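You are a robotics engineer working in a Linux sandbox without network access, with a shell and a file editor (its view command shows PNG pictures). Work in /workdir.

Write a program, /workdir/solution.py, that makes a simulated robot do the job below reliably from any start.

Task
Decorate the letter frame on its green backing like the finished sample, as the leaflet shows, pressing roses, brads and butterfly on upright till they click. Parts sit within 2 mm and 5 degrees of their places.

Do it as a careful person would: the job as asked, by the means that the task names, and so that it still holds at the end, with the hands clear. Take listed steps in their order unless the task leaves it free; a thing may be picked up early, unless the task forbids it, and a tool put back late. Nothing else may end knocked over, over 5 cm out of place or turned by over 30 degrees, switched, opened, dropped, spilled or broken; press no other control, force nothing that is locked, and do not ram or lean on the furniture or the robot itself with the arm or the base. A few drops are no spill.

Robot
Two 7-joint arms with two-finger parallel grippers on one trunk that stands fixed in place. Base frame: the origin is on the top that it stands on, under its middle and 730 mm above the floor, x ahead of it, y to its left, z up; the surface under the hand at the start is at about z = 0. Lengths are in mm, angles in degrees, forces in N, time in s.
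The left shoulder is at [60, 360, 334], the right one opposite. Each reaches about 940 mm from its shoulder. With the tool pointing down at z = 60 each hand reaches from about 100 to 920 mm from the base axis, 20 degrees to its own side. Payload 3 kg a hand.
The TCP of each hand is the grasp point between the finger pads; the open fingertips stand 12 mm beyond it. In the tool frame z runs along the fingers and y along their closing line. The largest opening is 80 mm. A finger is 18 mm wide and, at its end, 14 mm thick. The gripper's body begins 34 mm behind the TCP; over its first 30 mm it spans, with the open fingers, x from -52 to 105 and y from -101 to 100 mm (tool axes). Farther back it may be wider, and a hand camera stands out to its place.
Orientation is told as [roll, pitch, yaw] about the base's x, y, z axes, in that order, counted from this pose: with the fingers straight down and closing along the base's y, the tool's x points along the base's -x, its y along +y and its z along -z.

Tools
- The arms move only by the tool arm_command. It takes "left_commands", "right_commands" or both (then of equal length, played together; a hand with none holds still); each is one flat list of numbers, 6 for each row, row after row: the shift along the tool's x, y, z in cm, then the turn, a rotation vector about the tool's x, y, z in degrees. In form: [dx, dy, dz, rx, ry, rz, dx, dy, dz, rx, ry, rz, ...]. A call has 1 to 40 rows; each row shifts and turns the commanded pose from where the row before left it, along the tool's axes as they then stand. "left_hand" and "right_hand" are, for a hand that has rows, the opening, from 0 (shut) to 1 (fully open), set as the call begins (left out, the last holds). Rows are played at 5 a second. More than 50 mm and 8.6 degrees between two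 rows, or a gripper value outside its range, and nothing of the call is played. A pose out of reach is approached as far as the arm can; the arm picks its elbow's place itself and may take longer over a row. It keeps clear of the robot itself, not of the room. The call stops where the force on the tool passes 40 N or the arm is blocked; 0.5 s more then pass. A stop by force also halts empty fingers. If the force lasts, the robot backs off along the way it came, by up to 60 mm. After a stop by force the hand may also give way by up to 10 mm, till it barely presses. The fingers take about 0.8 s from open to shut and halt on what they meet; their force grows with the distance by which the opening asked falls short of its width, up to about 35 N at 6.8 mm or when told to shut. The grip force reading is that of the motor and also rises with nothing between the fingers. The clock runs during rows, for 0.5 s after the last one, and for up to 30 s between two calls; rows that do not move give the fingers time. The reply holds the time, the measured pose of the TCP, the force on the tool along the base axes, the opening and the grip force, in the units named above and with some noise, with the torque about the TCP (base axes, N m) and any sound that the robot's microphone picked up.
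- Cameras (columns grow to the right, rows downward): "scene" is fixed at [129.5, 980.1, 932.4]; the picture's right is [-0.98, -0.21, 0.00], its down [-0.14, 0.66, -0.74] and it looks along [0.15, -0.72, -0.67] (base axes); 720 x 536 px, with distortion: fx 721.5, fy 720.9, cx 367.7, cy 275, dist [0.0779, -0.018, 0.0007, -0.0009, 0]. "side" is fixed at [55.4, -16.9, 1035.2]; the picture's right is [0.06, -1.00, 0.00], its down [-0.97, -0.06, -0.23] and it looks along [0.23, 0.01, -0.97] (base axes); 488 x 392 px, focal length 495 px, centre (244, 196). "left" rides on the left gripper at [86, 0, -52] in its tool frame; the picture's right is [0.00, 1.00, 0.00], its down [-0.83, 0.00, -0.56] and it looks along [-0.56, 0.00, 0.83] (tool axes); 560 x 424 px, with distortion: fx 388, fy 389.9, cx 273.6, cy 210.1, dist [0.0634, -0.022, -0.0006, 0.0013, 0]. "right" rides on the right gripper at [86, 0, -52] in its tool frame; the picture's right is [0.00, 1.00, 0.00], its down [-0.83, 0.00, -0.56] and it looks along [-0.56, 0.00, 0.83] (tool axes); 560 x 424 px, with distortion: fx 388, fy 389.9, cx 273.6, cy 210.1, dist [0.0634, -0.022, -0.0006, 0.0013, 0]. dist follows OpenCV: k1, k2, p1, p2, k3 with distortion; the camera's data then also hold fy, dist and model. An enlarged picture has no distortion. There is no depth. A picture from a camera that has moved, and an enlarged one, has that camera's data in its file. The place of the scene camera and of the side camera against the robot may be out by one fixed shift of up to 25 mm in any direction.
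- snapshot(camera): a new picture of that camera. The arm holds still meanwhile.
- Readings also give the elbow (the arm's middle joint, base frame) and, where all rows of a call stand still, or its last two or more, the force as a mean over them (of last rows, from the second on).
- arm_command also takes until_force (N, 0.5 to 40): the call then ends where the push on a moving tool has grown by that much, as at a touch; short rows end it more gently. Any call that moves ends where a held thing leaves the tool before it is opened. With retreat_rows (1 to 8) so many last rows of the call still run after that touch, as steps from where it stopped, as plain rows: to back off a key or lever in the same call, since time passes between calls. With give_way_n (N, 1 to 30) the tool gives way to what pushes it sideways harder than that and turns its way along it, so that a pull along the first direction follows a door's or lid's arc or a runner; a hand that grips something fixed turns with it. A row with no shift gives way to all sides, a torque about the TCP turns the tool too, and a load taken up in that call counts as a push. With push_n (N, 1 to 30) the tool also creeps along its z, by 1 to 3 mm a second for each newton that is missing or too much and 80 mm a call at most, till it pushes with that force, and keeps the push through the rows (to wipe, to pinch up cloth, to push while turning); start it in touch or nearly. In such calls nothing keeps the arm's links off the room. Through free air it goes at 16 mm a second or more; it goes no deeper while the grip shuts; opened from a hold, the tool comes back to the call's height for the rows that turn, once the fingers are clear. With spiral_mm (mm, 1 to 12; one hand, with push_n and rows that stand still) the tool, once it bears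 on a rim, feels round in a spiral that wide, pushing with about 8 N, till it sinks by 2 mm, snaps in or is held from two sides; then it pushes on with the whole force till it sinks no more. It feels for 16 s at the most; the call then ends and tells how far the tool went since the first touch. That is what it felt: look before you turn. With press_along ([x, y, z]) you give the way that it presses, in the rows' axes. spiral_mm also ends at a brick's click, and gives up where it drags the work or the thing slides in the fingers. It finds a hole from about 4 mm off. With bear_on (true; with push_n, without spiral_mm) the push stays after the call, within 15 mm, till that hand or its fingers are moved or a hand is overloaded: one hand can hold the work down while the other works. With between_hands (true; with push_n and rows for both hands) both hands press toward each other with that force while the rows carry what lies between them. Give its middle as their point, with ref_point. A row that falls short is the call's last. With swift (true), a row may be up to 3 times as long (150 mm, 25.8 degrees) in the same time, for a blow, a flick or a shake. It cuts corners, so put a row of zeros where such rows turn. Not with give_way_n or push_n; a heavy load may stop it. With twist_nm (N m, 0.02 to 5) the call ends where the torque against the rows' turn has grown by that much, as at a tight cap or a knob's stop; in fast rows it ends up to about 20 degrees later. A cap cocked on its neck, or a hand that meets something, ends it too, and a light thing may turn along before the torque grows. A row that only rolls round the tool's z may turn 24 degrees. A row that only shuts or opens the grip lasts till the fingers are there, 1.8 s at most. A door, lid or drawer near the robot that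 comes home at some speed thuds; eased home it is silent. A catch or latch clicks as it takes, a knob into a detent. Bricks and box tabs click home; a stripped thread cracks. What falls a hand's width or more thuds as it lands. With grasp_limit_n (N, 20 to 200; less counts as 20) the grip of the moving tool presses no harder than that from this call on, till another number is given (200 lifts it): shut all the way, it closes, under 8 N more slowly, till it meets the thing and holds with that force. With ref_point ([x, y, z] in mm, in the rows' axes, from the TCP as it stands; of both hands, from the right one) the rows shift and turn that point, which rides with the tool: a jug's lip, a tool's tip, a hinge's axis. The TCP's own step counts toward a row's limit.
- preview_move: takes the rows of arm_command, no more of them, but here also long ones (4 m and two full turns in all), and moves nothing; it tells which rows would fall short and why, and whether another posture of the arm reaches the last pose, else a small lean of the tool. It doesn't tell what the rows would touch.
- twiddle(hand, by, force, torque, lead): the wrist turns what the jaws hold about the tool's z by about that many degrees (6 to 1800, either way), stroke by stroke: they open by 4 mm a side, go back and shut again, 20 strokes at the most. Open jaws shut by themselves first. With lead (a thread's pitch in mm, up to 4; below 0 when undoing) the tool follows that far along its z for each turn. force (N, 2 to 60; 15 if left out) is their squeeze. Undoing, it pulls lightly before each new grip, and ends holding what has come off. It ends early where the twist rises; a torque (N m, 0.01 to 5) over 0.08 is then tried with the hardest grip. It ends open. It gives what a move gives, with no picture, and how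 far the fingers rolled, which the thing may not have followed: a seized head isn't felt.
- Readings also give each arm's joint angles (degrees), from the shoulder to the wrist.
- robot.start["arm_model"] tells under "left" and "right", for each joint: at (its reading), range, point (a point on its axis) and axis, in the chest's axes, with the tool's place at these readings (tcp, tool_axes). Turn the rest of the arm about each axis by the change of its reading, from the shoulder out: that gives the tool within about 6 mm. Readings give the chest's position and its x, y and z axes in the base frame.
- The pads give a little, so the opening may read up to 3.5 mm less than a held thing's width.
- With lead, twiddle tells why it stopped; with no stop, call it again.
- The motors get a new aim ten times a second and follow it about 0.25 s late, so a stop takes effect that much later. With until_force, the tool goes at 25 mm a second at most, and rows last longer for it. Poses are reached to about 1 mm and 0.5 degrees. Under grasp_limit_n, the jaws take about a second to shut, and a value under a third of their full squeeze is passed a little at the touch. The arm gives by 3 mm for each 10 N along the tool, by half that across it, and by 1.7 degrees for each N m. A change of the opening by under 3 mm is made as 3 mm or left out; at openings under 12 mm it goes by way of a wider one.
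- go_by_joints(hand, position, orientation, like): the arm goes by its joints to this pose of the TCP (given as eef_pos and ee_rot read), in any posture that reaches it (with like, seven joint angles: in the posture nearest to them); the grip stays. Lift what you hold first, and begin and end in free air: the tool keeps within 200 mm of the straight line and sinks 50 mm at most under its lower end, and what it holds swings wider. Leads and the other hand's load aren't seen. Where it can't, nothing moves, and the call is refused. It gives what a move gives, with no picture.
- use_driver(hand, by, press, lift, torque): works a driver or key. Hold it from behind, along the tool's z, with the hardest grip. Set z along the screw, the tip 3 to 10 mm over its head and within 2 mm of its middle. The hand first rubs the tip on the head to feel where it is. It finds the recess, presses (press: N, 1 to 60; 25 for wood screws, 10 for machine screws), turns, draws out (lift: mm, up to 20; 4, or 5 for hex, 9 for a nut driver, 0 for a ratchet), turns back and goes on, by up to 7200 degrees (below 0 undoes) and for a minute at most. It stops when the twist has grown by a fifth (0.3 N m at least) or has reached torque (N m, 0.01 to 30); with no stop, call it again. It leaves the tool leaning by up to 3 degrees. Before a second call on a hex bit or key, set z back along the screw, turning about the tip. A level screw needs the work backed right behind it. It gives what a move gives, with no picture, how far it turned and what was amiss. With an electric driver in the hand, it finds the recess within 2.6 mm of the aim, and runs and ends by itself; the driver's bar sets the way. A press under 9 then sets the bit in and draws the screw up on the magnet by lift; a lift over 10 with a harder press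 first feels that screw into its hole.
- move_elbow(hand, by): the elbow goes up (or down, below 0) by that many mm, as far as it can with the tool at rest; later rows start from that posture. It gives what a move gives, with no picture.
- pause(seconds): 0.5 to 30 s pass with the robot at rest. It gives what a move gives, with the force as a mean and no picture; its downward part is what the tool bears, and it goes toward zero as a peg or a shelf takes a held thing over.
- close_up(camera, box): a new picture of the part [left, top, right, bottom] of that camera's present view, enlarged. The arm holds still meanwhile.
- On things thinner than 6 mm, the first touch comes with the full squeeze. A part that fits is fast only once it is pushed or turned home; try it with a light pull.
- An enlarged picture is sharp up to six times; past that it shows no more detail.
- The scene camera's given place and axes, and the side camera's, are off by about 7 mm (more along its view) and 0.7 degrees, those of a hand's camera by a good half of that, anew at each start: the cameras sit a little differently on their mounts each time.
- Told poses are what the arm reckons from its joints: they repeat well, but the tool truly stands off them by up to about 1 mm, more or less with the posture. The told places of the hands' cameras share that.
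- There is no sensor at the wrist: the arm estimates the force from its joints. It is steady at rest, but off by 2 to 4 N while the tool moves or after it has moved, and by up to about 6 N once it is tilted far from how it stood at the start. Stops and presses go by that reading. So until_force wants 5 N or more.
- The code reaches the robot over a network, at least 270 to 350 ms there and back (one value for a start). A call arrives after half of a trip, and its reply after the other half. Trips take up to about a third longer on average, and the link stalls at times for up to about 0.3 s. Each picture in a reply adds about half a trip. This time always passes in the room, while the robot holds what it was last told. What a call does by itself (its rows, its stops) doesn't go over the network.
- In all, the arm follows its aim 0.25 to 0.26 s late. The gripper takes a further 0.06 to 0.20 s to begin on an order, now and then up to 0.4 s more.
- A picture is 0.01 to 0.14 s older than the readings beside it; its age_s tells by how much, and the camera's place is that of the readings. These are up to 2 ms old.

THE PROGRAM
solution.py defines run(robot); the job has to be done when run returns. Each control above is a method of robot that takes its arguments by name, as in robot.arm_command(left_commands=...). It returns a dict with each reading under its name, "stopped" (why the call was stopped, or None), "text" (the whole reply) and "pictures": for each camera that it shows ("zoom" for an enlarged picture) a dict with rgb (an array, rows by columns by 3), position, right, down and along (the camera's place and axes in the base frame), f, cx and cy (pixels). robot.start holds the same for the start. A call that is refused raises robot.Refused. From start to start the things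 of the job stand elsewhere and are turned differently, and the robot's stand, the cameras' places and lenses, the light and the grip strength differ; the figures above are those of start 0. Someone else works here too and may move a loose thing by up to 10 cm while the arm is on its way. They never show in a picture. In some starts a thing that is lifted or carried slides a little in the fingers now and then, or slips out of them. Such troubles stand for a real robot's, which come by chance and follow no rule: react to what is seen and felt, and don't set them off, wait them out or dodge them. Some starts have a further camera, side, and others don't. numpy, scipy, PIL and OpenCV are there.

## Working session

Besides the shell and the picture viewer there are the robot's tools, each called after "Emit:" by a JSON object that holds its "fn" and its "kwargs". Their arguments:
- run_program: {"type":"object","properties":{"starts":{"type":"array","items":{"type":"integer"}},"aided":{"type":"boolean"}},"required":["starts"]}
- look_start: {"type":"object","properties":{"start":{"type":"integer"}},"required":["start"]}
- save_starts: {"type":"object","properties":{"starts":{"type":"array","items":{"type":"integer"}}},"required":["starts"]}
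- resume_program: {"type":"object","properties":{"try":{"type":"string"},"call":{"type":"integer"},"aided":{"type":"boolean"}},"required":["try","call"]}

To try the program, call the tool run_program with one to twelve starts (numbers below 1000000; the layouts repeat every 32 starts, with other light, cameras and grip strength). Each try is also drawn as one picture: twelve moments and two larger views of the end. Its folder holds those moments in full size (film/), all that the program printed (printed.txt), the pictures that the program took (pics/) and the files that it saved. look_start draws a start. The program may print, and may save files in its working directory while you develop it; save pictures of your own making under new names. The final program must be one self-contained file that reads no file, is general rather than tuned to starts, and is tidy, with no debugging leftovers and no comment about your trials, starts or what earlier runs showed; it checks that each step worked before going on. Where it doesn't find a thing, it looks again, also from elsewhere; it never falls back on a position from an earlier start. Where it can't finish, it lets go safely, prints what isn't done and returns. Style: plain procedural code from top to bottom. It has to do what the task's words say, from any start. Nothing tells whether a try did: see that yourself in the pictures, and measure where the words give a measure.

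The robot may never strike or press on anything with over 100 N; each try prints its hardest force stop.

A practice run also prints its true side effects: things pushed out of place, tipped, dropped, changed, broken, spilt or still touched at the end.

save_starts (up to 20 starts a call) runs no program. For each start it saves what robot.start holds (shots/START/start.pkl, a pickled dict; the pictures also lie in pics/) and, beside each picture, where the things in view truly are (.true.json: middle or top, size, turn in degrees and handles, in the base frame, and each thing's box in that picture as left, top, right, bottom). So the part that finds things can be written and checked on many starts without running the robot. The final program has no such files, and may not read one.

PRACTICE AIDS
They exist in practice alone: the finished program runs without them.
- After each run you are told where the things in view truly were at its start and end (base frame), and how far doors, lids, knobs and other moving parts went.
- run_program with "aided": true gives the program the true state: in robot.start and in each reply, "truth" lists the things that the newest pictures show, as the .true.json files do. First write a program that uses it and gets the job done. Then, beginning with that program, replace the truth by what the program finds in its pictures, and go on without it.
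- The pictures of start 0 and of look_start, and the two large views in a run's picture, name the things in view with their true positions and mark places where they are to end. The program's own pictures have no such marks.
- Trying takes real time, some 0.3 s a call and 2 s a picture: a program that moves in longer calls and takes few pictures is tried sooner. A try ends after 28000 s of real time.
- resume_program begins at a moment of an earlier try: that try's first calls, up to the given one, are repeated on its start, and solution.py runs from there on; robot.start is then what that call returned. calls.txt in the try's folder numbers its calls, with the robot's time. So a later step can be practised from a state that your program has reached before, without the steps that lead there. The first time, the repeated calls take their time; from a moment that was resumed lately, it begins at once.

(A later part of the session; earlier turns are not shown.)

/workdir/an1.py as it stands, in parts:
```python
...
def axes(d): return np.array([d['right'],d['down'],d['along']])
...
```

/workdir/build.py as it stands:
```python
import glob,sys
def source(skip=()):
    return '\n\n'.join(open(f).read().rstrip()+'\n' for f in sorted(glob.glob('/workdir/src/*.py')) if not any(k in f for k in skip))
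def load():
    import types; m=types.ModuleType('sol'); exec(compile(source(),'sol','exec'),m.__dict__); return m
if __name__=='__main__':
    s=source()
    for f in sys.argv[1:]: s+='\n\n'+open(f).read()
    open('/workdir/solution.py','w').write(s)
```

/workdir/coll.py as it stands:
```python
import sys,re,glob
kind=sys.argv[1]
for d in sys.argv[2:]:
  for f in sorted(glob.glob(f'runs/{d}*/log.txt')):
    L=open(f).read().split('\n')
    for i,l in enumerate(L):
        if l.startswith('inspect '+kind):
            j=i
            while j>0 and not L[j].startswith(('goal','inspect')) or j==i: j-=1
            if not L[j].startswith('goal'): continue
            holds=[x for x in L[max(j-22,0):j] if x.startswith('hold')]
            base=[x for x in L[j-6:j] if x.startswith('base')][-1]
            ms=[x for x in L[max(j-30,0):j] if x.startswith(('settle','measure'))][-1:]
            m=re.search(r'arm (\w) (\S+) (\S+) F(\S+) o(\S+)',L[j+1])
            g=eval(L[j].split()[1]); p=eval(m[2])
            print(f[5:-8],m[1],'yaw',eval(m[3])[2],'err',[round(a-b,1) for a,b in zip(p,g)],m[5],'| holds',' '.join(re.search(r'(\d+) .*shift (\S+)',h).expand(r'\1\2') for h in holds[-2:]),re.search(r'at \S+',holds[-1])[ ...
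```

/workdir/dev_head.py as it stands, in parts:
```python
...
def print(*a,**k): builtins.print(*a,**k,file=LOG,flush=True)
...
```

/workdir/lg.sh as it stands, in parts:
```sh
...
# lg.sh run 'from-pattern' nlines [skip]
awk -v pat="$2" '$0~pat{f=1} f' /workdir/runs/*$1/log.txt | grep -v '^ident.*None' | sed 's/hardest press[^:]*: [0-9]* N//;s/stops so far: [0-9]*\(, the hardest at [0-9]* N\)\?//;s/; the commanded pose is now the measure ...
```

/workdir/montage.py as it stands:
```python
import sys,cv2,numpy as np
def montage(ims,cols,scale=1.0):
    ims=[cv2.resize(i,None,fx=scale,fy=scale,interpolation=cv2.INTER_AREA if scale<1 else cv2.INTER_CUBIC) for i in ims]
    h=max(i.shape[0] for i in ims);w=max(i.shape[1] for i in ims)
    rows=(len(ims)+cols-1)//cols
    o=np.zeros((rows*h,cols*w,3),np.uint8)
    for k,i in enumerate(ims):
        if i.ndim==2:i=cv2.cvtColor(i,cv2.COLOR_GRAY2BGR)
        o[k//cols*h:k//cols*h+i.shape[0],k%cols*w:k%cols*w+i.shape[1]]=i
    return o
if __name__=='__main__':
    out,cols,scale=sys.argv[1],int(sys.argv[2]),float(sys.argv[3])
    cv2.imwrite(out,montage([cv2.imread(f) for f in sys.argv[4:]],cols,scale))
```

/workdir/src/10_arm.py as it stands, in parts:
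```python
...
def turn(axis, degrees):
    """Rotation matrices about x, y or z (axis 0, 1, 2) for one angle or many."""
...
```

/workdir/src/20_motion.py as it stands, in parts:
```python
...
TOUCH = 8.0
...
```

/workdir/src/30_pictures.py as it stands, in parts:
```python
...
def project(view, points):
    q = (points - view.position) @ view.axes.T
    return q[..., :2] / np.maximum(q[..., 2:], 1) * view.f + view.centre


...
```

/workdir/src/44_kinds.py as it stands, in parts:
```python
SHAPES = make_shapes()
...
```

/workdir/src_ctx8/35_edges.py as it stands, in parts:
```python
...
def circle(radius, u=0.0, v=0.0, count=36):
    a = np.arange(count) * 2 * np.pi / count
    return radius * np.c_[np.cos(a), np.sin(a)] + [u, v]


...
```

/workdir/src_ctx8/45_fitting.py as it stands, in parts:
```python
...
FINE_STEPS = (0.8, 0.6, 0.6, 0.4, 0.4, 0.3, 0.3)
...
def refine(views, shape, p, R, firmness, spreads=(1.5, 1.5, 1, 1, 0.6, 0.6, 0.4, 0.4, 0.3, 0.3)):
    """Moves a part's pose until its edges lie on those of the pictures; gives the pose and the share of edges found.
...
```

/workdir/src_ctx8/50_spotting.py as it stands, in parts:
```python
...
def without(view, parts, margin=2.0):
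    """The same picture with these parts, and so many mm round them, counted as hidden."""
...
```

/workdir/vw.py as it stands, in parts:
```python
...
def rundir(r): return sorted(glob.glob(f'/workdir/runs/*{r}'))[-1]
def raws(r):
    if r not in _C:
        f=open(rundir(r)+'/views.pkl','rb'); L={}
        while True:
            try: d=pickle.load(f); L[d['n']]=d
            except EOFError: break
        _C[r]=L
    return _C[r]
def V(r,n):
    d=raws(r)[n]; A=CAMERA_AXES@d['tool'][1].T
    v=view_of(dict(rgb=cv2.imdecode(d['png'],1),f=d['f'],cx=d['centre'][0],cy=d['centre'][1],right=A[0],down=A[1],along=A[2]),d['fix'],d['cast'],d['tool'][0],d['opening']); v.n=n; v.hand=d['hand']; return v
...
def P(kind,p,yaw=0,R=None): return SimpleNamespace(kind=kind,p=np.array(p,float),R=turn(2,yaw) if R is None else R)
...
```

```bash
cd /workdir && cat src/50_spotting.py; sed -n 60,125p src/35_edges.py
```

```text
# ---------------------------------------------------------------- telling which part lies how

def direction_maps(view):
    """For eight directions of an edge's normal, how good such an edge is at each pixel."""
    if view.directions is None:
        gx, gy = view.slopes
        xx, xy, yy = ((a * b).sum(2) for a, b in ((gx, gx), (gx, gy), (gy, gy)))
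        worth = edge_worth(view, np.sqrt(xx + yy)) * (view.hidden == 0)
        cos, sin = (xx - yy) / (xx + yy + 1e-9), 2 * xy / (xx + yy + 1e-9)
        view.directions = [np.float32(worth * (0.5 + 0.5 * (cos * np.cos(a) + sin * np.sin(a))) ** 4) for a in np.arange(8) * np.pi / 4]
    return view.directions


def resting(shape, R, point):
    """The origin of a part that is turned like this and rests with its middle over a point of a level surface."""
    p = point - R @ shape.middle
    p[2] = point[2] - (shape.cloud @ R[2]).min()
    return p


def scan(view, shape, turns, point, reach, keep=3):
    """The likeliest poses of a part that rests within reach of a point, turned in one of these ways."""
    scale = view.f / ((point - view.position) @ view.axes[2])
    cell = max(scale * (0.3 + shape.radius / 24), 1.0)
    span, pad = int(reach * scale / cell) + 1, int((reach + 1.5 * shape.radius + 20) * scale / cell) + 3
    corner = project(view, point) - pad * cell
    width = np.ones((int(cell * 0.8) * 2 + 1,) * 2, np.uint8)
    shrink = np.array([[cell, 0, corner[0]], [0, cell, corner[1]]])
    maps = [cv2.warpAffine(cv2.dilate(m, width), shrink, (2 * pad, 2 * pad), flags=cv2.WARP_INVERSE_MAP) for m in direction_maps(view)]
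    maps = np.array([cv2.GaussianBlur(m, (0, 0), 0.6) - 0.7 * cv2.blur(m, (9, 9)) for m in maps])
    windows = np.lib.stride_tricks.sliding_window_view(maps, (2 * span + 1,) * 2, (1, 2))
    ranked = []
    for R in turns:
        p = resting(shape, R, point)
        pixels, normals, _ = expected_edges(view, shape, p, R, 70)
        x, y = np.clip(np.rint((pixels - corner) / cell).astype(int) - span, 0, windows.shape[1] - 1).T
        votes = windows[np.rint(heading(normals.T) / 22.5).astype(int) % 8, y, x].mean(0)
        shift = (np.array(np.unravel_index(votes.argmax(), votes.shape))[::-1] - span) * cell
        middle = p + R @ shape.middle
        ranked.append((votes.max(), p + on_level(view, project(view, middle) + shift, middle[2]) - middle, R))
    return [(p, R) for _, p, R in sorted(ranked, key=lambda r: -r[0])[:keep]]


def ways_to_lie(kind, tipped):
    """The turns in which a kind of part may rest: on its underside, or tipped over."""
    spec = KINDS[kind]
    if not tipped:
        return turn(2, np.arange(0, spec.period, np.clip(260 / spec.shape.radius, 3, 12)))
    return [turn(2, yaw) @ turn(0, tilt) @ turn(2, spin) for tilt in spec.tipped for yaw in range(0, 360, 15)
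            for spin in range(0, 360, 20 if tilt < 80 else 360)]


def outline_of(view, shape, p, R):
    """A mask of where a part shows in a picture."""
    return paint(np.zeros_like(view.hidden), shape, project(view, shape.cloud @ R.T + p))


def without(view, parts, margin=2.0):
    """The same picture with these parts, and so many mm round them, counted as hidden."""
    hidden = view.hidden.copy()
    for part in parts:
        depth = (part.p - view.position) @ view.axes[2]
        if depth > 40:
            width = 2 * int(margin * view.f / depth + 0.5) + 1
            hidden |= cv2.dilate(outline_of(view, SHAPES[part.kind], part.p, part.R), np.ones((width, width), np.uint8))
    return SimpleNamespace(**{**vars(view), "hidden": hidden, "directions": None})


def tint_under(view, mask):
    """How much redder and how much bluer than green a picture is under a mask."""
    tone = np.log(np.add(cv2.mean(view.rgb, cv2.erode(mask, None) & ~view.hidden)[:3], 4))
    return tone[::2] - tone[1] - view.cast


def appraise(view, kind, p, R):
    """A guess at a part, with the share of its edges that show, how far its colour is off, and its merit."""
    shape = SHAPES[kind]
    pixels, normals, depths = expected_edges(view, shape, p, R)
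    scale = view.f / depths
    worth = nearby_edges(view, pixels, normals, scale, max(0.35, 1.2 / scale.mean()))[1]
    apart = norm(pixels[:, None] - pixels, axis=2) / scale.mean()
    length = 2.5 * (1 + shape.radius / 40) / np.exp(-0.5 * (apart / (1 + shape.radius / 40)) ** 2).sum(1)
    seen = length * (in_picture(view, pixels) & ~behind_fingers(view, pixels))
    off = norm(tint_under(view, outline_of(view, shape, p, R)) - KINDS[kind].tint)
    share = seen @ worth / max(seen.sum(), min(0.6 * length.sum(), 250))
    merit = seen.sum() * (share - 0.3 - 6 * max(off - 0.08, 0) ** 2)
    if len(shape.under) and unit(view.position - p) @ R[:, 2] < -0.45:
        merit -= 10 * max(0.6 - worth[-len(HOLE):].mean(), 0) / 0.6
    return SimpleNamespace(kind=kind, p=p, R=R, share=share, off=off, merit=merit)


def guess_near(view, kind, p, R):
    """The appraised pose in which a kind of part suits the picture best, starting from a rough one."""
    first = 1 + SHAPES[kind].radius / 30
    p, R, _ = refine([view], SHAPES[kind], p, R, [0, 0, 1, 0.06, 0.06, 0], (first, first, 1, 1, 0.6, 0.6, 0.4, 0.3, 0.3))
    return appraise(view, kind, p, R)


def merit_of(part):
    return part.merit


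def spot_frame(view):
    """The frame, found by its grey-blue colour even where only some of it shows; None if it is not there."""
    places, [(tones, seen)] = mosaic([view], on_level(view, view.centre, 14)[:2], (900, 900), 14, 3)
    tones = cv2.blur(tones, (3, 3))
    likeness = seen * np.clip(2 - norm(tones[..., ::2] - tones[..., 1:2] - view.cast - KINDS["frame"].tint, axis=2) / 0.08, -1, 1)
    cells = np.stack(np.meshgrid(*[np.arange(-150, 151, 3)] * 2, indexing="ij"), -1)
    matches = []
    for yaw in range(0, 180, 3):
        q = cells @ turn(2, yaw)[:2, :2]
        border = within(q, 164, 204) & ~within(q, 76, 112)
        match = cv2.filter2D(np.float32(likeness), -1, np.float32(1.3 * border - 0.3 * within(q, 194, 234)), borderType=0)
        matches.append((match.max(), yaw, places[np.unravel_index(match.argmax(), match.shape)] - 8 * UP))
    _, yaw, p = max(matches, key=lambda match: match[0])
    fits = [refine([view], SHAPES["frame"], p, turn(2, yaw + flip), [0, 0, 0.5, 0.5, 0.5, 0], (6, 5, 4, 3, 2, 1.5, 1, 1, 0.6, 0.4))
            for flip in (0, 180)]
    best = max((appraise(view, "frame", p, R) for p, R, _ in fits), key=merit_of)
    return best if best.share > 0.55 and best.off < 0.2 and best.merit > 80 else None


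def identify(view, kinds, point, reach):
    """The part of one of these kinds that lies within reach of a point; None if nothing suits."""
    def tried(kinds, tipped):
        return [guess_near(view, kind, p, R) for kind in kinds if KINDS[kind].tipped or not tipped
                for p, R in scan(view, SHAPES[kind], ways_to_lie(kind, tipped), point, reach + 0.7 * SHAPES[kind].radius)]

    best = max(tried(kinds, False), key=merit_of)
    sure = best.share > 0.7 and best.off < 0.15
    best = max([best] + tried([best.kind] if sure else kinds, True), key=merit_of)
    return best if best.share > 0.42 and best.merit > 13 else None


def measure(views, part):
    """Settles a part's pose from two pictures, trying the depths and turns that one picture leaves in doubt."""
    shape, middle = SHAPES[part.kind], middle_of(part)
    starts = [(middle + depth * unit(views[0].position - middle), part.R, FINE_STEPS) for depth in (0, 3, -3, 6, -6)]
    turns = [part.R]
    if "brad" in part.kind:
        turns += [part.R @ turn(2, 180)]
    elif not KINDS[part.kind].waist:
        turns += [twist(12 * np.array(axis)) @ part.R for axis in ((1, 0, 0), (-1, 0, 0), (0, 1, 0), (0, -1, 0))]
    fits = []
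    for start, R, steps in starts + [(middle, R, (2.5, 2, 1.5, 1) + FINE_STEPS) for R in turns]:
        p, R, _ = refine(views, shape, start - R @ shape.middle, R, [0, 0, 0.1, 0.02, 0.02, 0], steps)
        fits.append([appraise(view, part.kind, p, R) for view in views])
    best = max(fits, key=lambda fit: sum(map(merit_of, fit)))
    part.p, part.R = best[0].p, best[0].R
    return np.mean([guess.share for guess in best])
def behind_fingers(view, pixels):
    x, y = np.clip(pixels, 0, [559, 419]).astype(int).T
    return view.hidden[y, x] > 0


def mosaic(views, centre, size, z, cell):
    """A plan of the table at one level, and where it was seen: rows run along x and columns along y."""
    x, y = (c + np.arange(-s / 2, s / 2, cell) for c, s in zip(centre, size))
    places = np.stack(np.broadcast_arrays(x[:, None], y, float(z)), -1)
    plans = []
    for view in views:
        pixels = project(view, places)
        seen = in_picture(view, pixels) & (sample(view.hidden, pixels) == 0)
        plans.append((sample(view.tones, pixels), seen))
    return places, plans


BACKING_LINES = np.r_[ring(rectangle(84, 120, 0, 4), 0, 2.5), ring(rectangle(179.7, 219.7), 0, 4)]


def spot_backing(views):
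    """The backing's rough place and turn, from its yellow-green colour."""
    places, plans = mosaic(views, (330, -30), (460, 1200), 14, 2)
    yellow = np.max([np.where(seen, tones[..., 1] - tones[..., 2], -1) for tones, seen in plans], 0)
    level = cv2.blur(yellow, (70, 70))
    peak = np.unravel_index(level.argmax(), level.shape)
    mask = cv2.morphologyEx(np.uint8(yellow > level.max() - 0.22), cv2.MORPH_OPEN, np.ones((25, 25)))
    labels = cv2.connectedComponents(mask)[1]
    middle, sides, angle = cv2.minAreaRect(places[labels == labels[peak]][:, :2].astype(np.float32))
    if not labels[peak] or abs(max(sides) - 220) > 35 or abs(min(sides) - 180) > 35:
        raise Setback("the backing is not in sight")
    return np.array([*middle, 14.0]), turn(2, angle + 90 * (sides[0] > sides[1]))


def finger_lines(view):
    """The fingers' ends and the edges of their metal backs, where the camera sees them."""
    ends = [((8.3, 2, 10.2), (8.3, 12, 10.2)), ((9, 9.1, -3), (9, 9.1, 7)), ((9, 13.95, -3), (9, 13.95, 7))]
    lines = [(np.linspace(*end, 12) + [0, view.opening / 2, 0]) * [1, side, 1] for end in ends for side in (1, -1)]
    return carried(np.concatenate([with_tangents(line) for line in lines]), *view.tool)


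def calibrate(views, p, R):
    """A camera's mounting error and the backing's pose, from several pictures of the backing and the fingers."""
    def lines(view, x):
        return np.r_[carried(BACKING_LINES, p + x[6:9], R @ turn(2, x[9])), finger_lines(view)]

    x = np.zeros(10)
    for reach in (9, 6, 3, 2, 1.2, 0.8):
        matches = []
        for view in views:
            correct(view, x[:6])
            pixels, normals, offsets, found = strongest_edges(view, lines(view, x), reach)
            on_finger = np.arange(len(pixels)) >= len(BACKING_LINES)
            matches.append((pixels, normals, offsets, found * np.where(on_finger, 3 * (reach < 3), ~behind_fingers(view, pixels))))

        def misfit(x):
            gaps = [x[:6] * [0.03, 0.03, 0.03, 0.2, 0.2, 0.2]]
            for view, (pixels, normals, offsets, weights) in zip(views, matches):
                correct(view, x[:6])
                gap = ((project(view, lines(view, x)[:, :3]) - pixels) * normals).sum(1) - offsets
                gaps.append((gap * weights)[weights > 0])
            return np.concatenate(gaps)

        x = least_squares(misfit, x, loss="cauchy", f_scale=max(reach / 4, 0.4)).x
        agreement = (abs(misfit(x)) < 0.5).sum() / (len(views) * len(pixels))
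    return x[:6], (p + x[6:9], R @ turn(2, x[9])), agreement
```

```bash
cd /workdir && python3 - <<'E'
import json,glob
f=sorted(glob.glob('shots/17/pics/*.true.json'))[0]; d=json.load(open(f)); 
t=d if isinstance(d,list) else d.get('things',d)
print(str(t[0])[:400])
import numpy as np
rows={}
for s in range(32):
    for f in glob.glob(f'shots/{s}/pics/*.true.json'):
        d=json.load(open(f)); t=d if isinstance(d,list) else d.get('things',d)
        for x in t:
            if 'brad' in x['name'] : rows[(s,x['name'],tuple(np.round(x.get('middle',x.get('top')),0)))]=x
for k,x in sorted(rows.items()):
    if abs(x['middle'][2]-12)>0.6 and abs(x['middle'][2]-6)>0.6 and 'letter' in k[1] or x.get('tilt',0)>3: print(k[0],k[1],x['middle'],{a:b for a,b in x.items() if a not in('name','middle','box')})
E
grep -n "truth" run6.py | head
```

```text
{'name': 'crackled frame', 'centre': [355.0, 269.0, 17.0], 'size': [164.0, 204.0, 21.0], 'yaw': 168.0, 'tilt': 0, 'foot_top_z': [6.0, 27.0]}
3:    T=robot.start['truth']; T=T['things'] if isinstance(T,dict) else T
29:    pickle.dump(dict(layout=s,views=D,truth=T,yb=yb,lens={h:{k:v for k,v in robot.start['pictures'][h].items() if k!='rgb'} for h in HANDS}),open('data.pkl','wb'))AttributeError: 'NoneType' object has no attribute 'rint'

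The above exception was the direct cause of the following exception:

Traceback (most recent call last):
  File "<stdin>", line 11, in <module>
TypeError: loop of ufunc does not support argument 0 of type NoneType which has no callable rint method
```

```bash
cd /workdir && python3 - <<'E'
import json,glob
rows={}
for s in range(32):
    for f in glob.glob(f'shots/{s}/pics/*.true.json'):
        d=json.load(open(f)); t=d if isinstance(d,list) else d.get('things',d)
        for x in t:
            if 'centre' in x: rows[(s,x['name'],tuple(x['centre']))]=x
out={}
for k,x in sorted(rows.items()):
    if x.get('tilt',0)>3: out.setdefault(k[1],[]).append(f"{k[0]}:{x['tilt']}@{int(x['centre'][0])},{int(x['centre'][1])}")
for k,v in out.items(): print(k,' '.join(v))
E
```

```text
curled swirl 0:11@195,-358 1:25@160,-425 13:11@158,-262 15:25@166,-283
long swirl 1:9@427,-559 2:18@431,-459 3:9@468,-373 4:9@465,-265 9:9@160,-188 10:9@377,-353 11:9@423,-471 18:9@421,-360 19:18@398,-258 20:9@456,-262 22:9@464,-366 23:9@465,-415 24:9@431,-361 27:9@460,-325 29:14@408,-458
teal frame rose 1:64@160,-256 2:62@155,-286 5:63@396,-381 6:64@159,-232 7:62@156,-98 11:62@156,-232 11:59@156,-122 20:62@162,-85 21:62@155,154 25:64@155,-133 27:59@160,-102 27:62@387,-329 31:59@325,-478
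leaf collar 2:7@162,-85 8:22@167,-164 17:7@158,-134 26:6@159,-117 26:5@185,-280
pearl brad 2:98@257,298 3:98@128,-38 7:167@512,76 13:137@147,10 16:99@245,372 22:98@153,25 31:98@129,9
cream frame rose 4:38@315,-278 10:38@161,-198 15:38@343,-578 20:38@221,-280 23:38@156,-250 28:38@156,-213
steel letter brad 5:40@164,-26 17:24@207,314 21:34@235,460 24:180@140,-9 27:24@161,49
bronze butterfly 13:24@163,192
dotted letter 18:5@154,55
brass letter brad 28:90@156,-25
```

```bash
cd /workdir && cat > an4.py <<'E'
from vw import *
import re,os
def cases(run):
    L=open(rundir(run)+'/log.txt').read().split('\n'); out=[]
    for i,l in enumerate(L):
        if l.startswith('SEAT') and 'OK' in l and not re.match('SEAT (frame|letter|curled|long|collar)',l):
            kind=re.match(r'SEAT (.*?) \[',l)[1]; place=np.array(eval(re.search(r'\[.*?\]',l)[0]))
            j=max(k for k in range(i) if L[k].startswith('goal'))
            if any(x.startswith('Setback') for x in L[j:i]): continue
            ms=[x for x in L[j:i] if x.startswith('measure')][-1]; ins=[x for x in L[j:i] if x.startswith('inspect')][-1]
            base=[x for x in L[j-6:j] if x.startswith('base')][-1]
            m=re.search(r'base (\[.*?\]) frame (\S+) (\S+)',base); m2=re.search(r'(\[\S+\]) yaw (\S+)',ins)
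            out.append(dict(run=run,kind=kind,place=place,fv=eval(m[1]),fp=np.array(eval(m[2])),fy=float(m[3]),pv=eval(re.search(r'\[.*?\]',ms)[0]),pp=np.array(eval(m2[1])),py=float(m2[2])))
    return out
ZF=(0.5,2,4,8,30)
def work(c):
    run=c['run']; raw=raws(run); seated=[P(k,p,R=R) for k,p,R in raw[c['fv'][1]]['seated']]
    fviews=[]
    for n in c['fv']:
        v=V(run,n); held=[P(k,p,R=R) for k,p,R in raw[n]['parts'] if p[2]>40]
        fviews.append(without(without(v,held,3.0),seated[1:]))
    pviews=[without(V(run,n),[q for q in seated[1:] if q.p[2]>c['pp'][2]-4],1.0) for n in c['pv']]
    R=fviews[1].tool[1]; F=[];Q=[]
    for zf in ZF:
        p,Rf,s=refine(fviews,SHAPES['frame'],np.r_[c['fp'][:2],14],turn(2,c['fy']),[.3,.3,zf,50,50,.3],(1.5,1.5,1.5,1,1,.6,.4,.4)); F.append(p+Rf@c['place'])
        p,Rp,s=refine(pviews,SHAPES[c['kind']],np.r_[c['pp'][:2],14+c['place'][2]],turn(2,c['py']),[0,0,zf,50,50,0],FINE_STEPS); Q.append(p)
    z0=np.array([0,0,14+c['place'][2]]); o=np.r_[c['pp'][:2],0]
    return dict(c,hand=fviews[1].hand,F=(np.array(F)-z0-o)@R,Q=(np.array(Q)-z0-o)@R,R=R)
if __name__=='__main__':
    from multiprocessing import Pool
    cs=[c for d in sorted(glob.glob('runs/030_*')) for c in cases(os.path.basename(d))]
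    res=Pool(2).map(work,cs,8); pickle.dump(res,open('an4.pkl','wb'))
    F=np.array([r['F'] for r in res]); Q=np.array([r['Q'] for r in res]); print(len(res))
    print('frame z',F[:,:,2].mean(0),F[:,:,2].std(0)); print('part z',Q[:,:,2].mean(0),Q[:,:,2].std(0)); print('corr z',np.corrcoef(F[:,0,2],Q[:,0,2])[0,1])
    D=Q[:,:,None]-F[:,None]
    print('rows part firmness, cols frame firmness',ZF); print('x mean\n',D[...,0].mean(0)); print('x sd\n',D[...,0].std(0)); print('y',D[:,2,2,1].mean(),D[:,2,2,1].std())
    for k in sorted({r['kind'] for r in res}):
        i=[r['kind']==k for r in res]; print(k,sum(i),'x',D[i,1,1,0].mean().round(2),D[i,1,1,0].std().round(2),'| fixed',D[i,4,4,0].mean().round(2),D[i,4,4,0].std().round(2),'y',D[i,4,4,1].mean().round(2),D[i,4,4,1].std().round(2),'z',Q[i,0,2].mean().round(2),F[i,0,2].mean().round(2))
E
OMP_NUM_THREADS=1 python3 an4.py
```

```text
75
frame z [0.52 0.43 0.28 0.12 0.01] [0.36 0.3  0.2  0.08 0.01]
part z [ 0.03  0.01  0.   -0.    0.  ] [0.49 0.23 0.09 0.03 0.  ]
corr z 0.133330279252933
rows part firmness, cols frame firmness (0.5, 2, 4, 8, 30)
x mean
 [[-0.1  -0.14 -0.22 -0.31 -0.36]
 [-0.08 -0.13 -0.2  -0.29 -0.35]
 [-0.08 -0.12 -0.2  -0.29 -0.34]
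 [-0.08 -0.12 -0.2  -0.29 -0.34]
 [-0.08 -0.12 -0.2  -0.29 -0.34]]
x sd
 [[0.51 0.5  0.49 0.49 0.49]
 [0.43 0.42 0.41 0.4  0.4 ]
 [0.41 0.41 0.39 0.38 0.38]
 [0.41 0.4  0.39 0.38 0.38]
 [0.41 0.4  0.39 0.38 0.38]]
y 0.10151958804808438 0.32628082682585313
brass brad 8 x -0.11 0.34 | fixed -0.17 0.41 y 0.22 0.22 z 0.36 0.37
butterfly 7 x -0.12 0.43 | fixed -0.33 0.48 y -0.25 0.44 z -0.19 0.65
cream rose 6 x 0.16 0.29 | fixed -0.25 0.23 y 0.16 0.43 z -0.42 0.73
pearl 16 x -0.35 0.36 | fixed -0.49 0.32 y 0.14 0.29 z 0.08 0.31
pink rose 6 x -0.14 0.61 | fixed -0.27 0.46 y 0.22 0.33 z 0.27 0.56
steel brad 14 x -0.22 0.45 | fixed -0.44 0.34 y 0.03 0.26 z 0.21 0.6
teal rose 18 x 0.05 0.29 | fixed -0.28 0.33 y 0.14 0.32 z -0.12 0.56
```

```bash
cd /workdir && python3 montage.py v/a.png 4 1.3 $(ls runs/030_start96/tiles/{175,176,188,189,259,260}_*.png runs/030_start88/tiles/{122,123}_*.png runs/030_start101/tiles/{098,099}_*.png runs/030_start88/tiles/{114,115}_*.png); grep -n -B12 -A1 'cream rose does not sit' runs/030_start101/log.txt runs/030_start70/log.txt | cut -d- -f3- | sed 's/hardest press[^:]*: [0-9]* N//;s/stops so far: [0-9]*\(, the hardest at [0-9]* N\)\?//;s/; the commanded pose is now the measured one//;s/\.0\([],]\)/\1/g;s/  */ /g' | cut -c1-170
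```

```text
base [195] frame [351.3,-6.32,13.97] -89.93 moved [0.58,-0.2,0.12] s0.96
 [627] t1053.8 arm l [324.7,53.3,92] [-0.1,0.2,-29.9] F[-2,0.8,0.2] o33.1/0.9 head pan, tilt: [-1.4, 64] 
base [195, 196] frame [351.24,-6.25,13.98] -89.94 moved [-0.06,0.07,0.01] s0.95
hold 197 cream rose shift [0.06,-0.07,0.03] turn [-0.2,0,-0] s0.68 at [0.2,0,17.8] axis [0.005,-0.004,-1]
goal [325.4,53.7,47.3]
 [630] t1058.4 arm l [325.7,52.9,52.5] [-0.1,0.3,-29.9] F[-2.7,1,-0.3] o35.5/8.1 {'until_force': 8.0} head pan, tilt: [-1.4, 64] stopped in row 13 (left hand): the force 
 [631] t1060.7 arm l [325,53.3,49.2] [-0.1,0.2,-29.9] F[-1.2,2.8,3.2] o35.5/8.0 {'until_force': 8.0} head pan, tilt: [-1.4, 64] stopped in row 4 (left hand): the force on
 [632] t1062.3 arm l [325,53.5,47.9] [-0.2,0.2,-29.9] F[-1.1,1.4,-0.5] o40.5/0.3 {'left_hand': 0.51} head pan, tilt: [-1.4, 64] 
 [633] t1064.2 arm l [325,54,97.4] [-0.5,0.3,-29.9] F[-1.2,2.1,-1.4] o40.5/0.1 head pan, tilt: [-1.4, 64] 
 [635] t1066.3 arm l [338.5,47.1,144.6] [-0.5,0.3,-29.9] F[-1.5,2.6,-2.5] o40.5/0.0 head pan, tilt: [-1.4, 64] 
measure [198, 199] cream rose [321.8,53.8,35] yaw -81.7 tilt 4.5 s0.26 moved [-2.98,0.37,3.07] [1.6,4.3,8.4]
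inspect cream rose [325.1,53.7,30.2] yaw -88.4 tilt 1.0 s0.25 [0.3,0.6,1.5] 
runs/030_start101/log.txt:742:Setback: the cream rose does not sit on its pegs
 [637] t1069.0 arm l [338.5,47.1,144.5] [-0.5,0.3,-29.9] F[-1.6,2.8,-2.5] o48.5/0.1 {'left_hand': 0.61} head pan, tilt: [-1.4, 64] 

base [224] frame [351.17,-105.04,13.04] -89.97 moved [0.7,0.4,-0.56] s0.86
 [714] t1197.2 arm r [325.5,-44.2,91.9] [0.5,0.6,14.7] F[2.2,1.4,-0.1] o33.5/3.1 
base [224, 225] frame [351.28,-104.94,12.84] -90.0 moved [0.11,0.1,-0.2] s0.84
hold 226 cream rose shift [0.7,-0,0.26] turn [0.2,-0.2,0.1] s0.52 at [1,-0,18.1] axis [0.012,0.008,-1]
goal [326.5,-43.9,47.1]
 [717] t1201.2 arm r [326.9,-43.8,54.3] [0.5,0.6,14.7] F[1.4,2.5,1.6] o34.6/6.1 {'until_force': 8.0} stopped in row 10 (right hand): the force on the tool changed by as m
 [718] t1203.3 arm r [327.4,-43.3,47.8] [0.5,0.6,15.2] F[2,3.9,0.1] o34.6/6.5 {'until_force': 8.0} stopped in row 4 (right hand): the force on the tool changed by as much
 [719] t1204.9 arm r [326.3,-43.7,47.5] [0.5,0.6,15.2] F[2.7,3.9,-0.3] o40.5/0.0 {'right_hand': 0.51} 
 [720] t1207.0 arm r [325.9,-43.9,96.9] [0.5,0.6,15.2] F[3,1.8,-0.4] o40.5/0.0 
 [722] t1208.9 arm r [341.1,-40.8,145.8] [0.5,0.6,15.2] F[1.6,2,0.1] o40.5/0.1 
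measure [227, 228] cream rose [325.9,-44.7,30.7] yaw -85.7 tilt 1.5 s0.68 moved [-0.34,-0.45,1.21] [0.2,-1.4,4.1]
inspect cream rose [325.9,-44.7,30.6] yaw -85.7 tilt 1.5 s0.68 [0.4,2.4,4.3] 
runs/030_start70/log.txt:844:Setback: the cream rose does not sit on its pegs
 [724] t1211.3 arm r [341,-40.7,145.5] [0.5,0.6,15.2] F[1.7,2.1,0.1] o48.6/0.0 {'right_hand': 0.61} 
```

View /workdir/v/a.png

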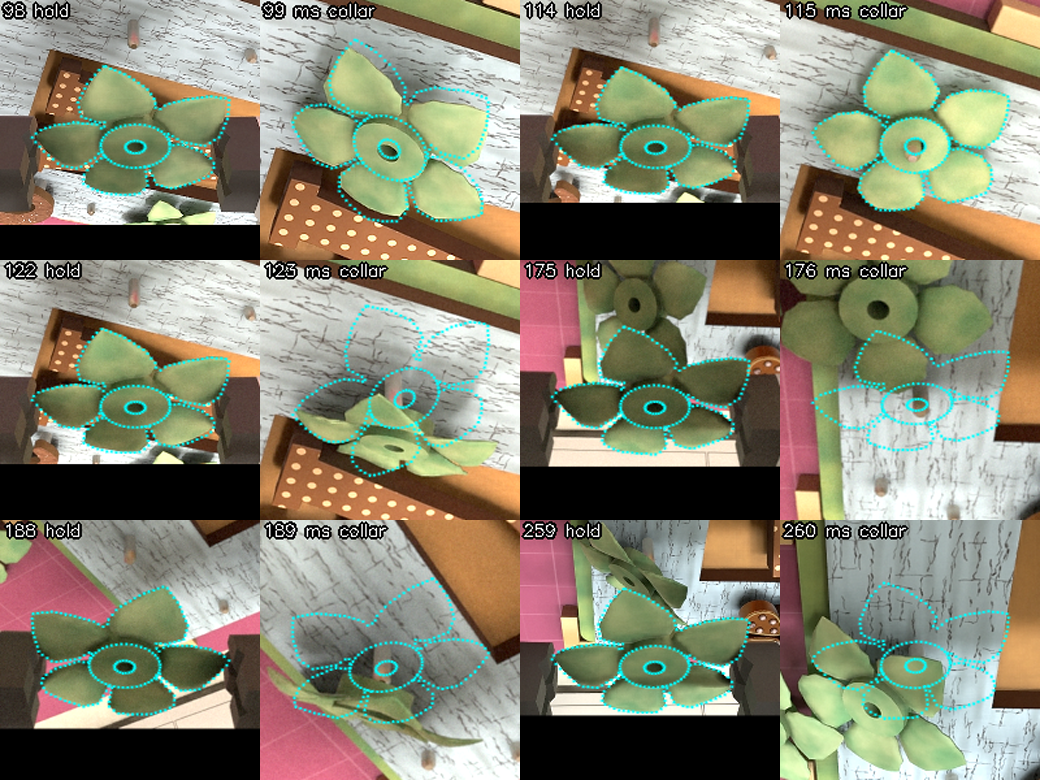

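```bash
cd /workdir && cat > t10.py <<'E'
from vw import *
ims=[]
for run,n,uv in [('030_start96',102,(60,40)),('030_start96',187,(60,40)),('030_start96',189,(60,40)),('030_start88',121,(-60,-26)),('030_start88',123,(-60,-26)),('030_start101',97,(-60,-26)),('030_start70',89,(60,40)),('030_start70',101,(-60,-26))]:
    v=V(run,n); k,p,R=raws(run)[n+1]['seated'][0]
    c=p+R@(*uv,14); px=project(v,c); sc=v.f/((c-v.position)@v.axes[2]); K=300/(24*sc)
    im=cv2.warpAffine(np.ascontiguousarray(v.rgb[...,::-1]),np.array([[K,0,150-px[0]*K],[0,K,150-px[1]*K]]),(300,300),flags=cv2.INTER_CUBIC)
    for z,r in ((8,2.2),(21,1)):
        for q in project(v,np.c_[circle(r,count=14)+uv,np.full(14,z)]@R.T+p): cv2.circle(im,tuple(np.int32((q-px)*K+150).tolist()),1,(255,255,0),-1)
    cv2.putText(im,f'{run[9:]} {n}',(4,20),0,.6,(255,255,255),2); ims.append(im)
cv2.imwrite('v/a.png',montage(ims,4,1))
E
python3 t10.py; sed -n 1,60p src/42_shapes.py | grep -n -i -A6 'frame\|collar' | head -60
```

```text
(no output)
```

View /workdir/v/a.png

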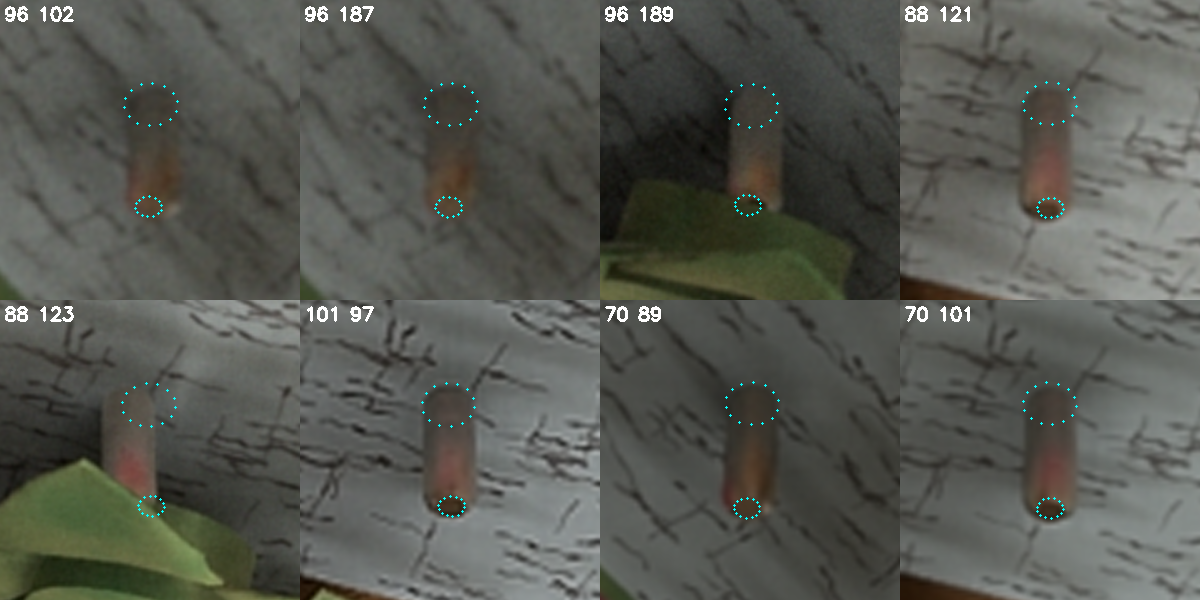

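```bash
cd /workdir && cat > ctx.sh <<'E'
#!/bin/bash
# ctx.sh run line before after
sed -n "$(($2-$3)),$(($2+${4:-0}))p" /workdir/runs/*$1/log.txt | grep -v '^ident.*None' | sed 's/hardest press[^:]*: [0-9]* N//;s/stops so far: [0-9]*\(, the hardest at [0-9]* N\)\?//;s/; the commanded pose is now the measured one//;s/\.0\([],]\)/\1/g;s/(the readings are from after the stop)//;s/head pan, tilt: \[[^]]*\]//;s/{.*}//;s/stopped in row [0-9]* ([a-z ]*): the force on the tool changed.*/TOUCH/;s/  */ /g' | cut -c1-${W:-170}; echo --
E
chmod +x ctx.sh; ./ctx.sh 030_start82 600 7 1; ./ctx.sh 030_start88 175 6 0;  ./ctx.sh 030_start88 471 19 0; ./ctx.sh 030_start88 284 13 0; ./ctx.sh 030_start71 201 14 0
```

```text
plan teal rose left [480.3,-126.9,24.1] yaw 34 lean -1 w 23.6 cost -0.9 direct
 [511] t818.8 arm l [480.2,-127.7,69.3] [0.3,-0.7,34] F[1.2,-2.2,-0.1] o33.1/0.0 
measure [166, 167] teal rose [481.1,-126.1,4.6] yaw -40.8 tilt 2.1 s0.86 moved [0.62,0.49,-1.55] [0.6,-1,0]
settle teal rose [480.6,-126.6,4.9] yaw -41.1 tilt 0.0
plan teal rose left [480.6,-126.6,22.9] yaw 34 lean 0 w 23.6 cost -6.6 direct
 [513] t823.0 arm l [480.8,-126.8,26.5] [0,0,34] F[1,-2,3.3] o33.1/0.0 TOUCH
 [514] t824.2 arm l [480.9,-127,26.4] [0.1,0,34] F[-1.2,0.2,9] o33.5/1.7 
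Setback: the fingers did not get down to the teal rose
 [515] t826.3 arm l [481.1,-127.1,26.3] [0.2,0,34] F[1.2,-1.8,2.4] o41.2/0.1 
--
plan letter right [461.2,-178.6,25.3] yaw -109 lean 25 w 49.6 cost 21.0 STAGE
 [163] t263.6 arm r [457.9,-187.3,69.8] [1.9,25.6,-109.1] F[-0.1,1.4,-0.3] o59.4/0.1 
measure [67, 68] letter [458.7,-178,4.6] yaw -4.8 tilt 0.4 s0.74 moved [-0.02,0.31,-1.02] [0.2,1.4,0]
plan letter right [460.7,-181.1,25.5] yaw -109 lean 45 w 49.6 cost 21.4 STAGE
 [165] t266.8 arm r [456.8,-191.4,70.4] [2,38.9,-107.6] F[0.2,1.5,0.5] o59.4/0.0 the right forearm leant on something, up to 164 N stopped in row 4 (right hand): the arm 
 [166] t267.9 arm r [456.4,-189.5,72.1] [2.3,39,-107.1] F[0.1,0.8,-0.1] o59.4/0.1 the right forearm leant on something, up to 46 N stopped in row 2 (right hand): the arm 
Setback: the fingers did not get down to the letter
--
 [396] t658.2 arm l [326.7,42.2,42.4] [0.2,45.1,-81.4] F[-0.3,-3,-0.2] o47.8/0.2 
 [397] t659.3 arm l [326.7,42.2,42.4] [0.2,45.1,-81.4] F[-0.2,-2.8,0] o47.8/0.0 
 [398] t660.3 arm l [326.7,42.2,42.4] [0.2,45.1,-81.4] F[-0.4,-2.9,-0.2] o47.8/0.1 
 [399] t662.1 arm l [326.7,42.2,42.4] [0.2,45.1,-81.4] F[-0.4,-2.9,-0.3] o52.7/0.1 
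 [400] t664.6 arm l [326.7,42.2,42.4] [0.2,45.1,-81.4] F[-0.3,-2.9,-0.3] o46.7/0.0 
 [401] t665.6 arm l [326.7,42.2,42.4] [0.2,45.1,-81.4] F[-0.4,-2.9,-0.3] o46.7/0.1 
 [402] t666.7 arm l [326.7,42.2,42.4] [0.2,45.1,-81.4] F[-0.5,-2.9,-0.3] o46.7/0.0 
 [403] t667.7 arm l [326.7,42.2,42.4] [0.2,45.1,-81.4] F[-0.3,-2.9,-0.3] o46.7/0.0 
 [404] t669.5 arm l [326.7,42.2,42.4] [0.2,45.1,-81.4] F[-0.3,-2.9,-0.3] o51.6/0.0 
 [405] t672.0 arm l [326.7,42.2,42.4] [0.2,45.1,-81.4] F[-0.4,-2.9,-0.4] o45.6/0.0 
 [406] t673.0 arm l [326.7,42.2,42.4] [0.2,45.1,-81.4] F[-0.4,-3,-0.3] o45.6/0.0 
 [407] t674.0 arm l [326.7,42.2,42.4] [0.2,45.1,-81.4] F[-0.3,-2.9,-0.3] o45.6/0.1 
 [408] t675.0 arm l [326.7,42.2,42.4] [0.2,45.1,-81.4] F[-0.3,-2.9,-0.3] o45.6/0.1 
 [409] t676.8 arm l [326.7,42.2,42.4] [0.2,45.1,-81.4] F[-0.4,-2.9,-0.3] o50.8/0.0 
 [410] t679.2 arm l [326.7,42.2,42.4] [0.2,45.1,-81.4] F[-0.3,-2.9,-0.3] o44.8/0.0 
 [411] t680.2 arm l [326.7,42.2,42.3] [0.2,45.1,-81.4] F[-0.4,-2.9,-0.2] o44.8/0.0 
 [412] t681.2 arm l [326.7,42.2,42.4] [0.2,45.1,-81.4] F[-0.2,-2.9,-0.3] o44.8/0.2 
 [413] t682.2 arm l [326.7,42.2,42.3] [0.2,45.1,-81.4] F[-0.3,-2.9,-0.2] o44.8/0.0 
 [414] t684.1 arm l [326.7,42.2,42.3] [0.2,45.1,-81.4] F[-0.3,-3,-0.3] o49.7/0.2 
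Setback: the fingers did not close on the collar as they should
--
 [246] t411.5 go_ r [431.9,10,170.9] [0.3,-0.2,90] F[0.5,-0.1,0.2] o25.9/23.0 [39,10,6,132,-1,38,-45] 
 [247] t412.6 arm r [431.5,9.8,170.7] [0.4,0.1,89.9] F[0.5,-0.1,0.7] o25.9/22.1 
base [88] frame [349.47,-4.82,13.63] -90.03 moved [0.35,0.45,0.17] s0.83
 [249] t414.6 arm r [430.7,-5.2,85.7] [0.4,0.1,89.9] F[0.1,0.2,-0.7] o25.9/22.4 
base [88, 89] frame [349.35,-4.75,13.18] -90.09 moved [-0.12,0.06,-0.45] s0.80
hold 90 butterfly shift [-0.08,0.11,-0.03] turn [0.2,0.1,-0.3] s0.77 at [-0.1,-1,18.8] axis [-0.002,0.009,-1]
goal [431.1,-4.9,40.4]
 [252] t419.3 arm r [430.9,-4.4,42.6] [0.3,0,89.4] F[-1.3,0.7,1.3] o25.9/22.4 TOUCH
 [253] t420.9 arm r [430.9,-4.4,42.5] [0.4,0,89.4] F[-1.1,0.9,0.4] o31.9/0.1 
 [254] t422.8 arm r [430.6,-4.7,92.5] [0.8,-0.2,89.4] F[-0.4,1.2,-1.1] o31.9/0.0 
 [256] t424.8 arm r [431.9,10.3,145.6] [0.7,-0.2,89.4] F[-0.3,1,-0.4] o31.9/0.1 
measure [91, 92] butterfly [430.7,-5.2,24.3] yaw -90.4 tilt 2.4 s0.73 moved [0.47,-0.72,0.91] [-1,-1.9,-0.1]
inspect butterfly [430.6,-5.1,23.9] yaw -90.4 tilt 1.5 s0.72 [0.2,3.3,0.3] 
Setback: the butterfly does not sit on its pegs
--
 [176] t276.5 go_ l [339.3,-134,180] [-1.8,-2,-60.5] F[-1.1,1.1,-0.2] o12.2/19.9 [38,16,23,125,-7,39,4] 
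 [177] t278.5 go_ l [304.8,19.7,171.2] [0.1,0.2,-5.6] F[0.3,-0.4,1.2] o12.2/20.3 [28,-6,27,152,5,33,45] 
 [178] t279.5 arm l [304.8,19.5,171.2] [0.1,0.2,-5.8] F[0.3,-0.3,1] o12.2/20.5 
base [73] frame [349.6,94.48,14.04] -89.88 moved [-0.31,-0.24,0.1] s0.89
 [180] t281.6 arm l [288.9,20.9,86.5] [0.1,0.2,-5.8] F[-1.3,-0.9,-0.2] o12.2/20.2 
base [73, 74] frame [349.69,94.55,13.78] -89.9 moved [0.09,0.07,-0.27] s0.88
hold 75 long swirl shift [-0.46,-0.26,-0.68] turn [-1.1,-4.6,5] s0.49 at [-0.2,8.1,19.1] axis [0.082,-0.015,-0.997]
goal [291.1,21.6,40.9]
 [183] t286.4 arm l [290.8,21.1,42.5] [-0.8,4.6,-0.7] F[-0.8,1.4,-0.3] o12.2/19.6 TOUCH
 [184] t288.0 arm l [290.9,21.1,42.4] [-0.8,4.6,-0.7] F[-0.7,1.4,-0.3] o18.2/0.1 
 [185] t289.8 arm l [292.6,22,92.3] [-0.8,4.6,-0.7] F[0,1.1,0.1] o18.2/0.1 
 [187] t291.6 arm l [309.8,22.2,143.7] [-0.8,4.6,-0.7] F[-0.3,0.5,-1.6] o18.2/0.0 
measure [76, 77] long swirl [287.5,29.2,25.9] yaw -86.5 tilt 10.8 s0.86 moved [-2.08,0.31,2.57] [-10.5,2.6,3.1]
inspect long swirl [287.5,29.2,25.9] yaw -86.5 tilt 10.8 s0.86 [2.2,6.8,3.4] 
Setback: the long swirl does not sit on its pegs
--
```

```bash
cd /workdir && W=260 ./ctx.sh 030_start70 277 4 2; ./ctx.sh 030_start70 343 5 0; ./ctx.sh 030_start70 377 26 26 | grep -v ' go_ '
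```

```text
 [246] t406.3 go_ l [337.2,-263.5,141.7] [-0.9,1.9,-97.4] F[-2.1,-0.1,-0.6] o54.3/0.2 [49,39,20,93,-16,53,-22] 
 [247] t408.6 go_ l [269.7,-333.2,145.6] [-2.4,0,-157.3] F[-0.7,-1.2,-1.4] o54.3/0.1 [52,49,29,79,-24,61,-72] 
REFUSED go_by_joints it found no way there; nothing moved 
 [249] t413.3 arm l [228.3,-372.5,150.2] [-1.3,-2.5,158.2] F[-1.8,0.7,-0.3] o54.3/0.0 left hand out of reach, approached as far as the arm can: row 11 (row 11: the arm would meet the other arm; short by 5.0 mm and 5.0 degrees) 
Setback: the arm was stopped on its way
 [250] t415.0 arm l [228.3,-372.4,150.2] [-1.3,-2.5,158.2] F[-1.9,0.8,-0.2] o62.4/0.0 
plan collar left [228.5,-384.6,23.7] yaw 42 lean 45 w 48.9 cost 19.0 STAGE
--
 [299] t497.6 arm l [191.6,-141.8,152.3] [1.4,0,-58] F[-0.5,-0.4,-0.6] o53.7/0.0 
ident 105 1 [186,-128,6] pearl [186.3,-128,6] yaw 1.2 tilt 0.5 m34 s0.99 o0.05
plan pearl left [186.3,-128.1,22] yaw -55 lean 0 w 14 cost -2.8 direct
 [301] t500.0 arm l [186,-128.2,66.8] [-0.1,0.7,-55.1] F[-1.1,-0.4,0.7] o24.6/0.1 
measure [105, 106] pearl [185.7,-127.1,9.8] yaw -2.4 tilt 2.6 s0.55 moved [-0.62,0.91,3.84] [-2.6,-1.6,-3.7]
Setback: the pearl does not show as it should
--
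 [308] t511.6 arm l [481,41.4,67.7] [0.1,0.7,15.9] F[-1.4,0.3,0.6] o24.6/0.0 
measure [107, 108] pearl [480.1,41.4,6.4] yaw -2.5 tilt 0.4 s0.86 moved [0.02,-0.29,0.35] [-0.4,-0.7,-7.4]
settle pearl [480.2,41.4,6.2] yaw -11.3 tilt 0.0
plan pearl left [480.2,41.4,22.2] yaw 22 lean 0 w 14 cost -8.8 direct
 [310] t515.4 arm l [480.2,41.6,22.1] [0.1,-0.1,22.4] F[-0.3,-1.1,1.3] o24.6/0.0 
 [311] t517.8 arm l [480.2,41.6,22.3] [0.1,-0.1,22.4] F[-0.2,-1.1,1.5] o12.4/28.3 
hold 109 pearl shift [0.23,0.02,0.1] turn [0,-0.1,-0] s0.82 at [0.3,-0,16] axis [-0,0.003,-1]
 [313] t520.9 arm l [493.6,47.4,145.5] [0.1,-0.1,22.4] F[-3.2,0.1,-1.3] o12.4/29.3 
 [315] t523.9 arm l [443.9,-174.5,167.9] [0.2,-0.1,3.8] F[-2,-0.1,-1.2] o12.4/29.0 
base [110] frame [350.24,-105.76,14.06] -89.72 moved [-0.01,-0.5,0.47] s0.88
 [317] t526.1 arm l [428.6,-175.8,82.8] [0.2,-0.1,3.8] F[-2.5,-0.4,-0.2] o12.4/29.1 
base [110, 111] frame [350.25,-105.62,13.91] -89.77 moved [0.01,0.14,-0.15] s0.90
hold 112 pearl shift [0.05,0.02,0.04] turn [-0,-0.1,-0] s0.92 at [0.4,0,16] axis [0.002,0.002,-1]
goal [428.9,-175.3,38.1]
 [320] t530.7 arm l [428.8,-175.6,39.5] [0.1,-0.1,3.7] F[-4.4,-0.2,4.5] o12.4/29.2 
 [321] t532.4 arm l [429,-175.8,39.3] [0,-0.2,3.7] F[-5.2,0.7,9.9] o12.4/29.2 
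 [322] t534.0 arm l [429.3,-176.1,39.2] [0,-0.2,3.7] F[-7,2.9,16.2] o12.4/29.1 
 [323] t535.7 arm l [429.4,-175.9,37.1] [0.1,-0.2,3.8] F[-7,6.7,20.3] o12.4/29.0 heard: snap 
 [324] t537.1 arm l [429.2,-175.7,37.3] [0,-0.3,3.8] F[-0.5,-1,4.3] o12.4/29.3 
 [325] t539.2 arm l [429,-175.7,37.2] [0,-0.3,3.8] F[-2,-0.5,0.3] o18.6/0.1 
 [326] t541.2 arm l [429.4,-175.5,86.6] [0,-0.3,3.8] F[-1.1,-1.6,-0.7] o18.6/0.1 
 [328] t543.4 arm l [443.9,-173.8,145.7] [0,-0.3,3.8] F[-1.5,-0.3,-0.4] o18.6/0.2 
measure [113, 114] pearl [429,-175.4,22.3] yaw -31.0 tilt 0.3 s0.83 moved [0.13,0.33,1.2] [0.4,0.4,-1.2]
inspect pearl [429.1,-175.4,22.3] yaw -31.7 tilt 0.2 s0.83 [0.5,0.4,0.1] clicked
SEAT pearl [70,78,8] t 543.4 real 868 cpu 55 call 329 OK [0,0,0] yaw 0.1 tilt 0.0 [0,0,0.1] s0.83 
Setback: there is no way to grip the pearl
 [330] t545.9 arm l [443.8,-173.9,145.5] [0,-0.3,3.8] F[-1.4,-0.3,-0.4] o26.5/0.1 
plan pearl right [518.7,-548.2,15.3] yaw 2 lean -22 w 15.8 cost 114.0 STAGE
 [335] t555.9 arm r [508.2,-547.7,148.8] [0.2,-21.8,2.6] F[4.9,1.9,-0.9] o49.7/0.0 
Setback: the pearl is not where it was seen
 [337] t560.0 arm r [508.1,-547.6,148.7] [-0.3,-21.9,2.7] F[4.4,1.3,-1] o57.5/0.1 
 [340] t565.5 arm r [494.8,-525.9,339] [0,33.9,149] F[2.6,3.7,-1.8] o57.5/0.1 
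 [346] t577.4 arm r [524.3,-507,209.2] [-0.3,34,98.9] F[2.1,3.8,0] o57.5/0.0 
One look over the table is left out: no viewpoint can be reached
--
```

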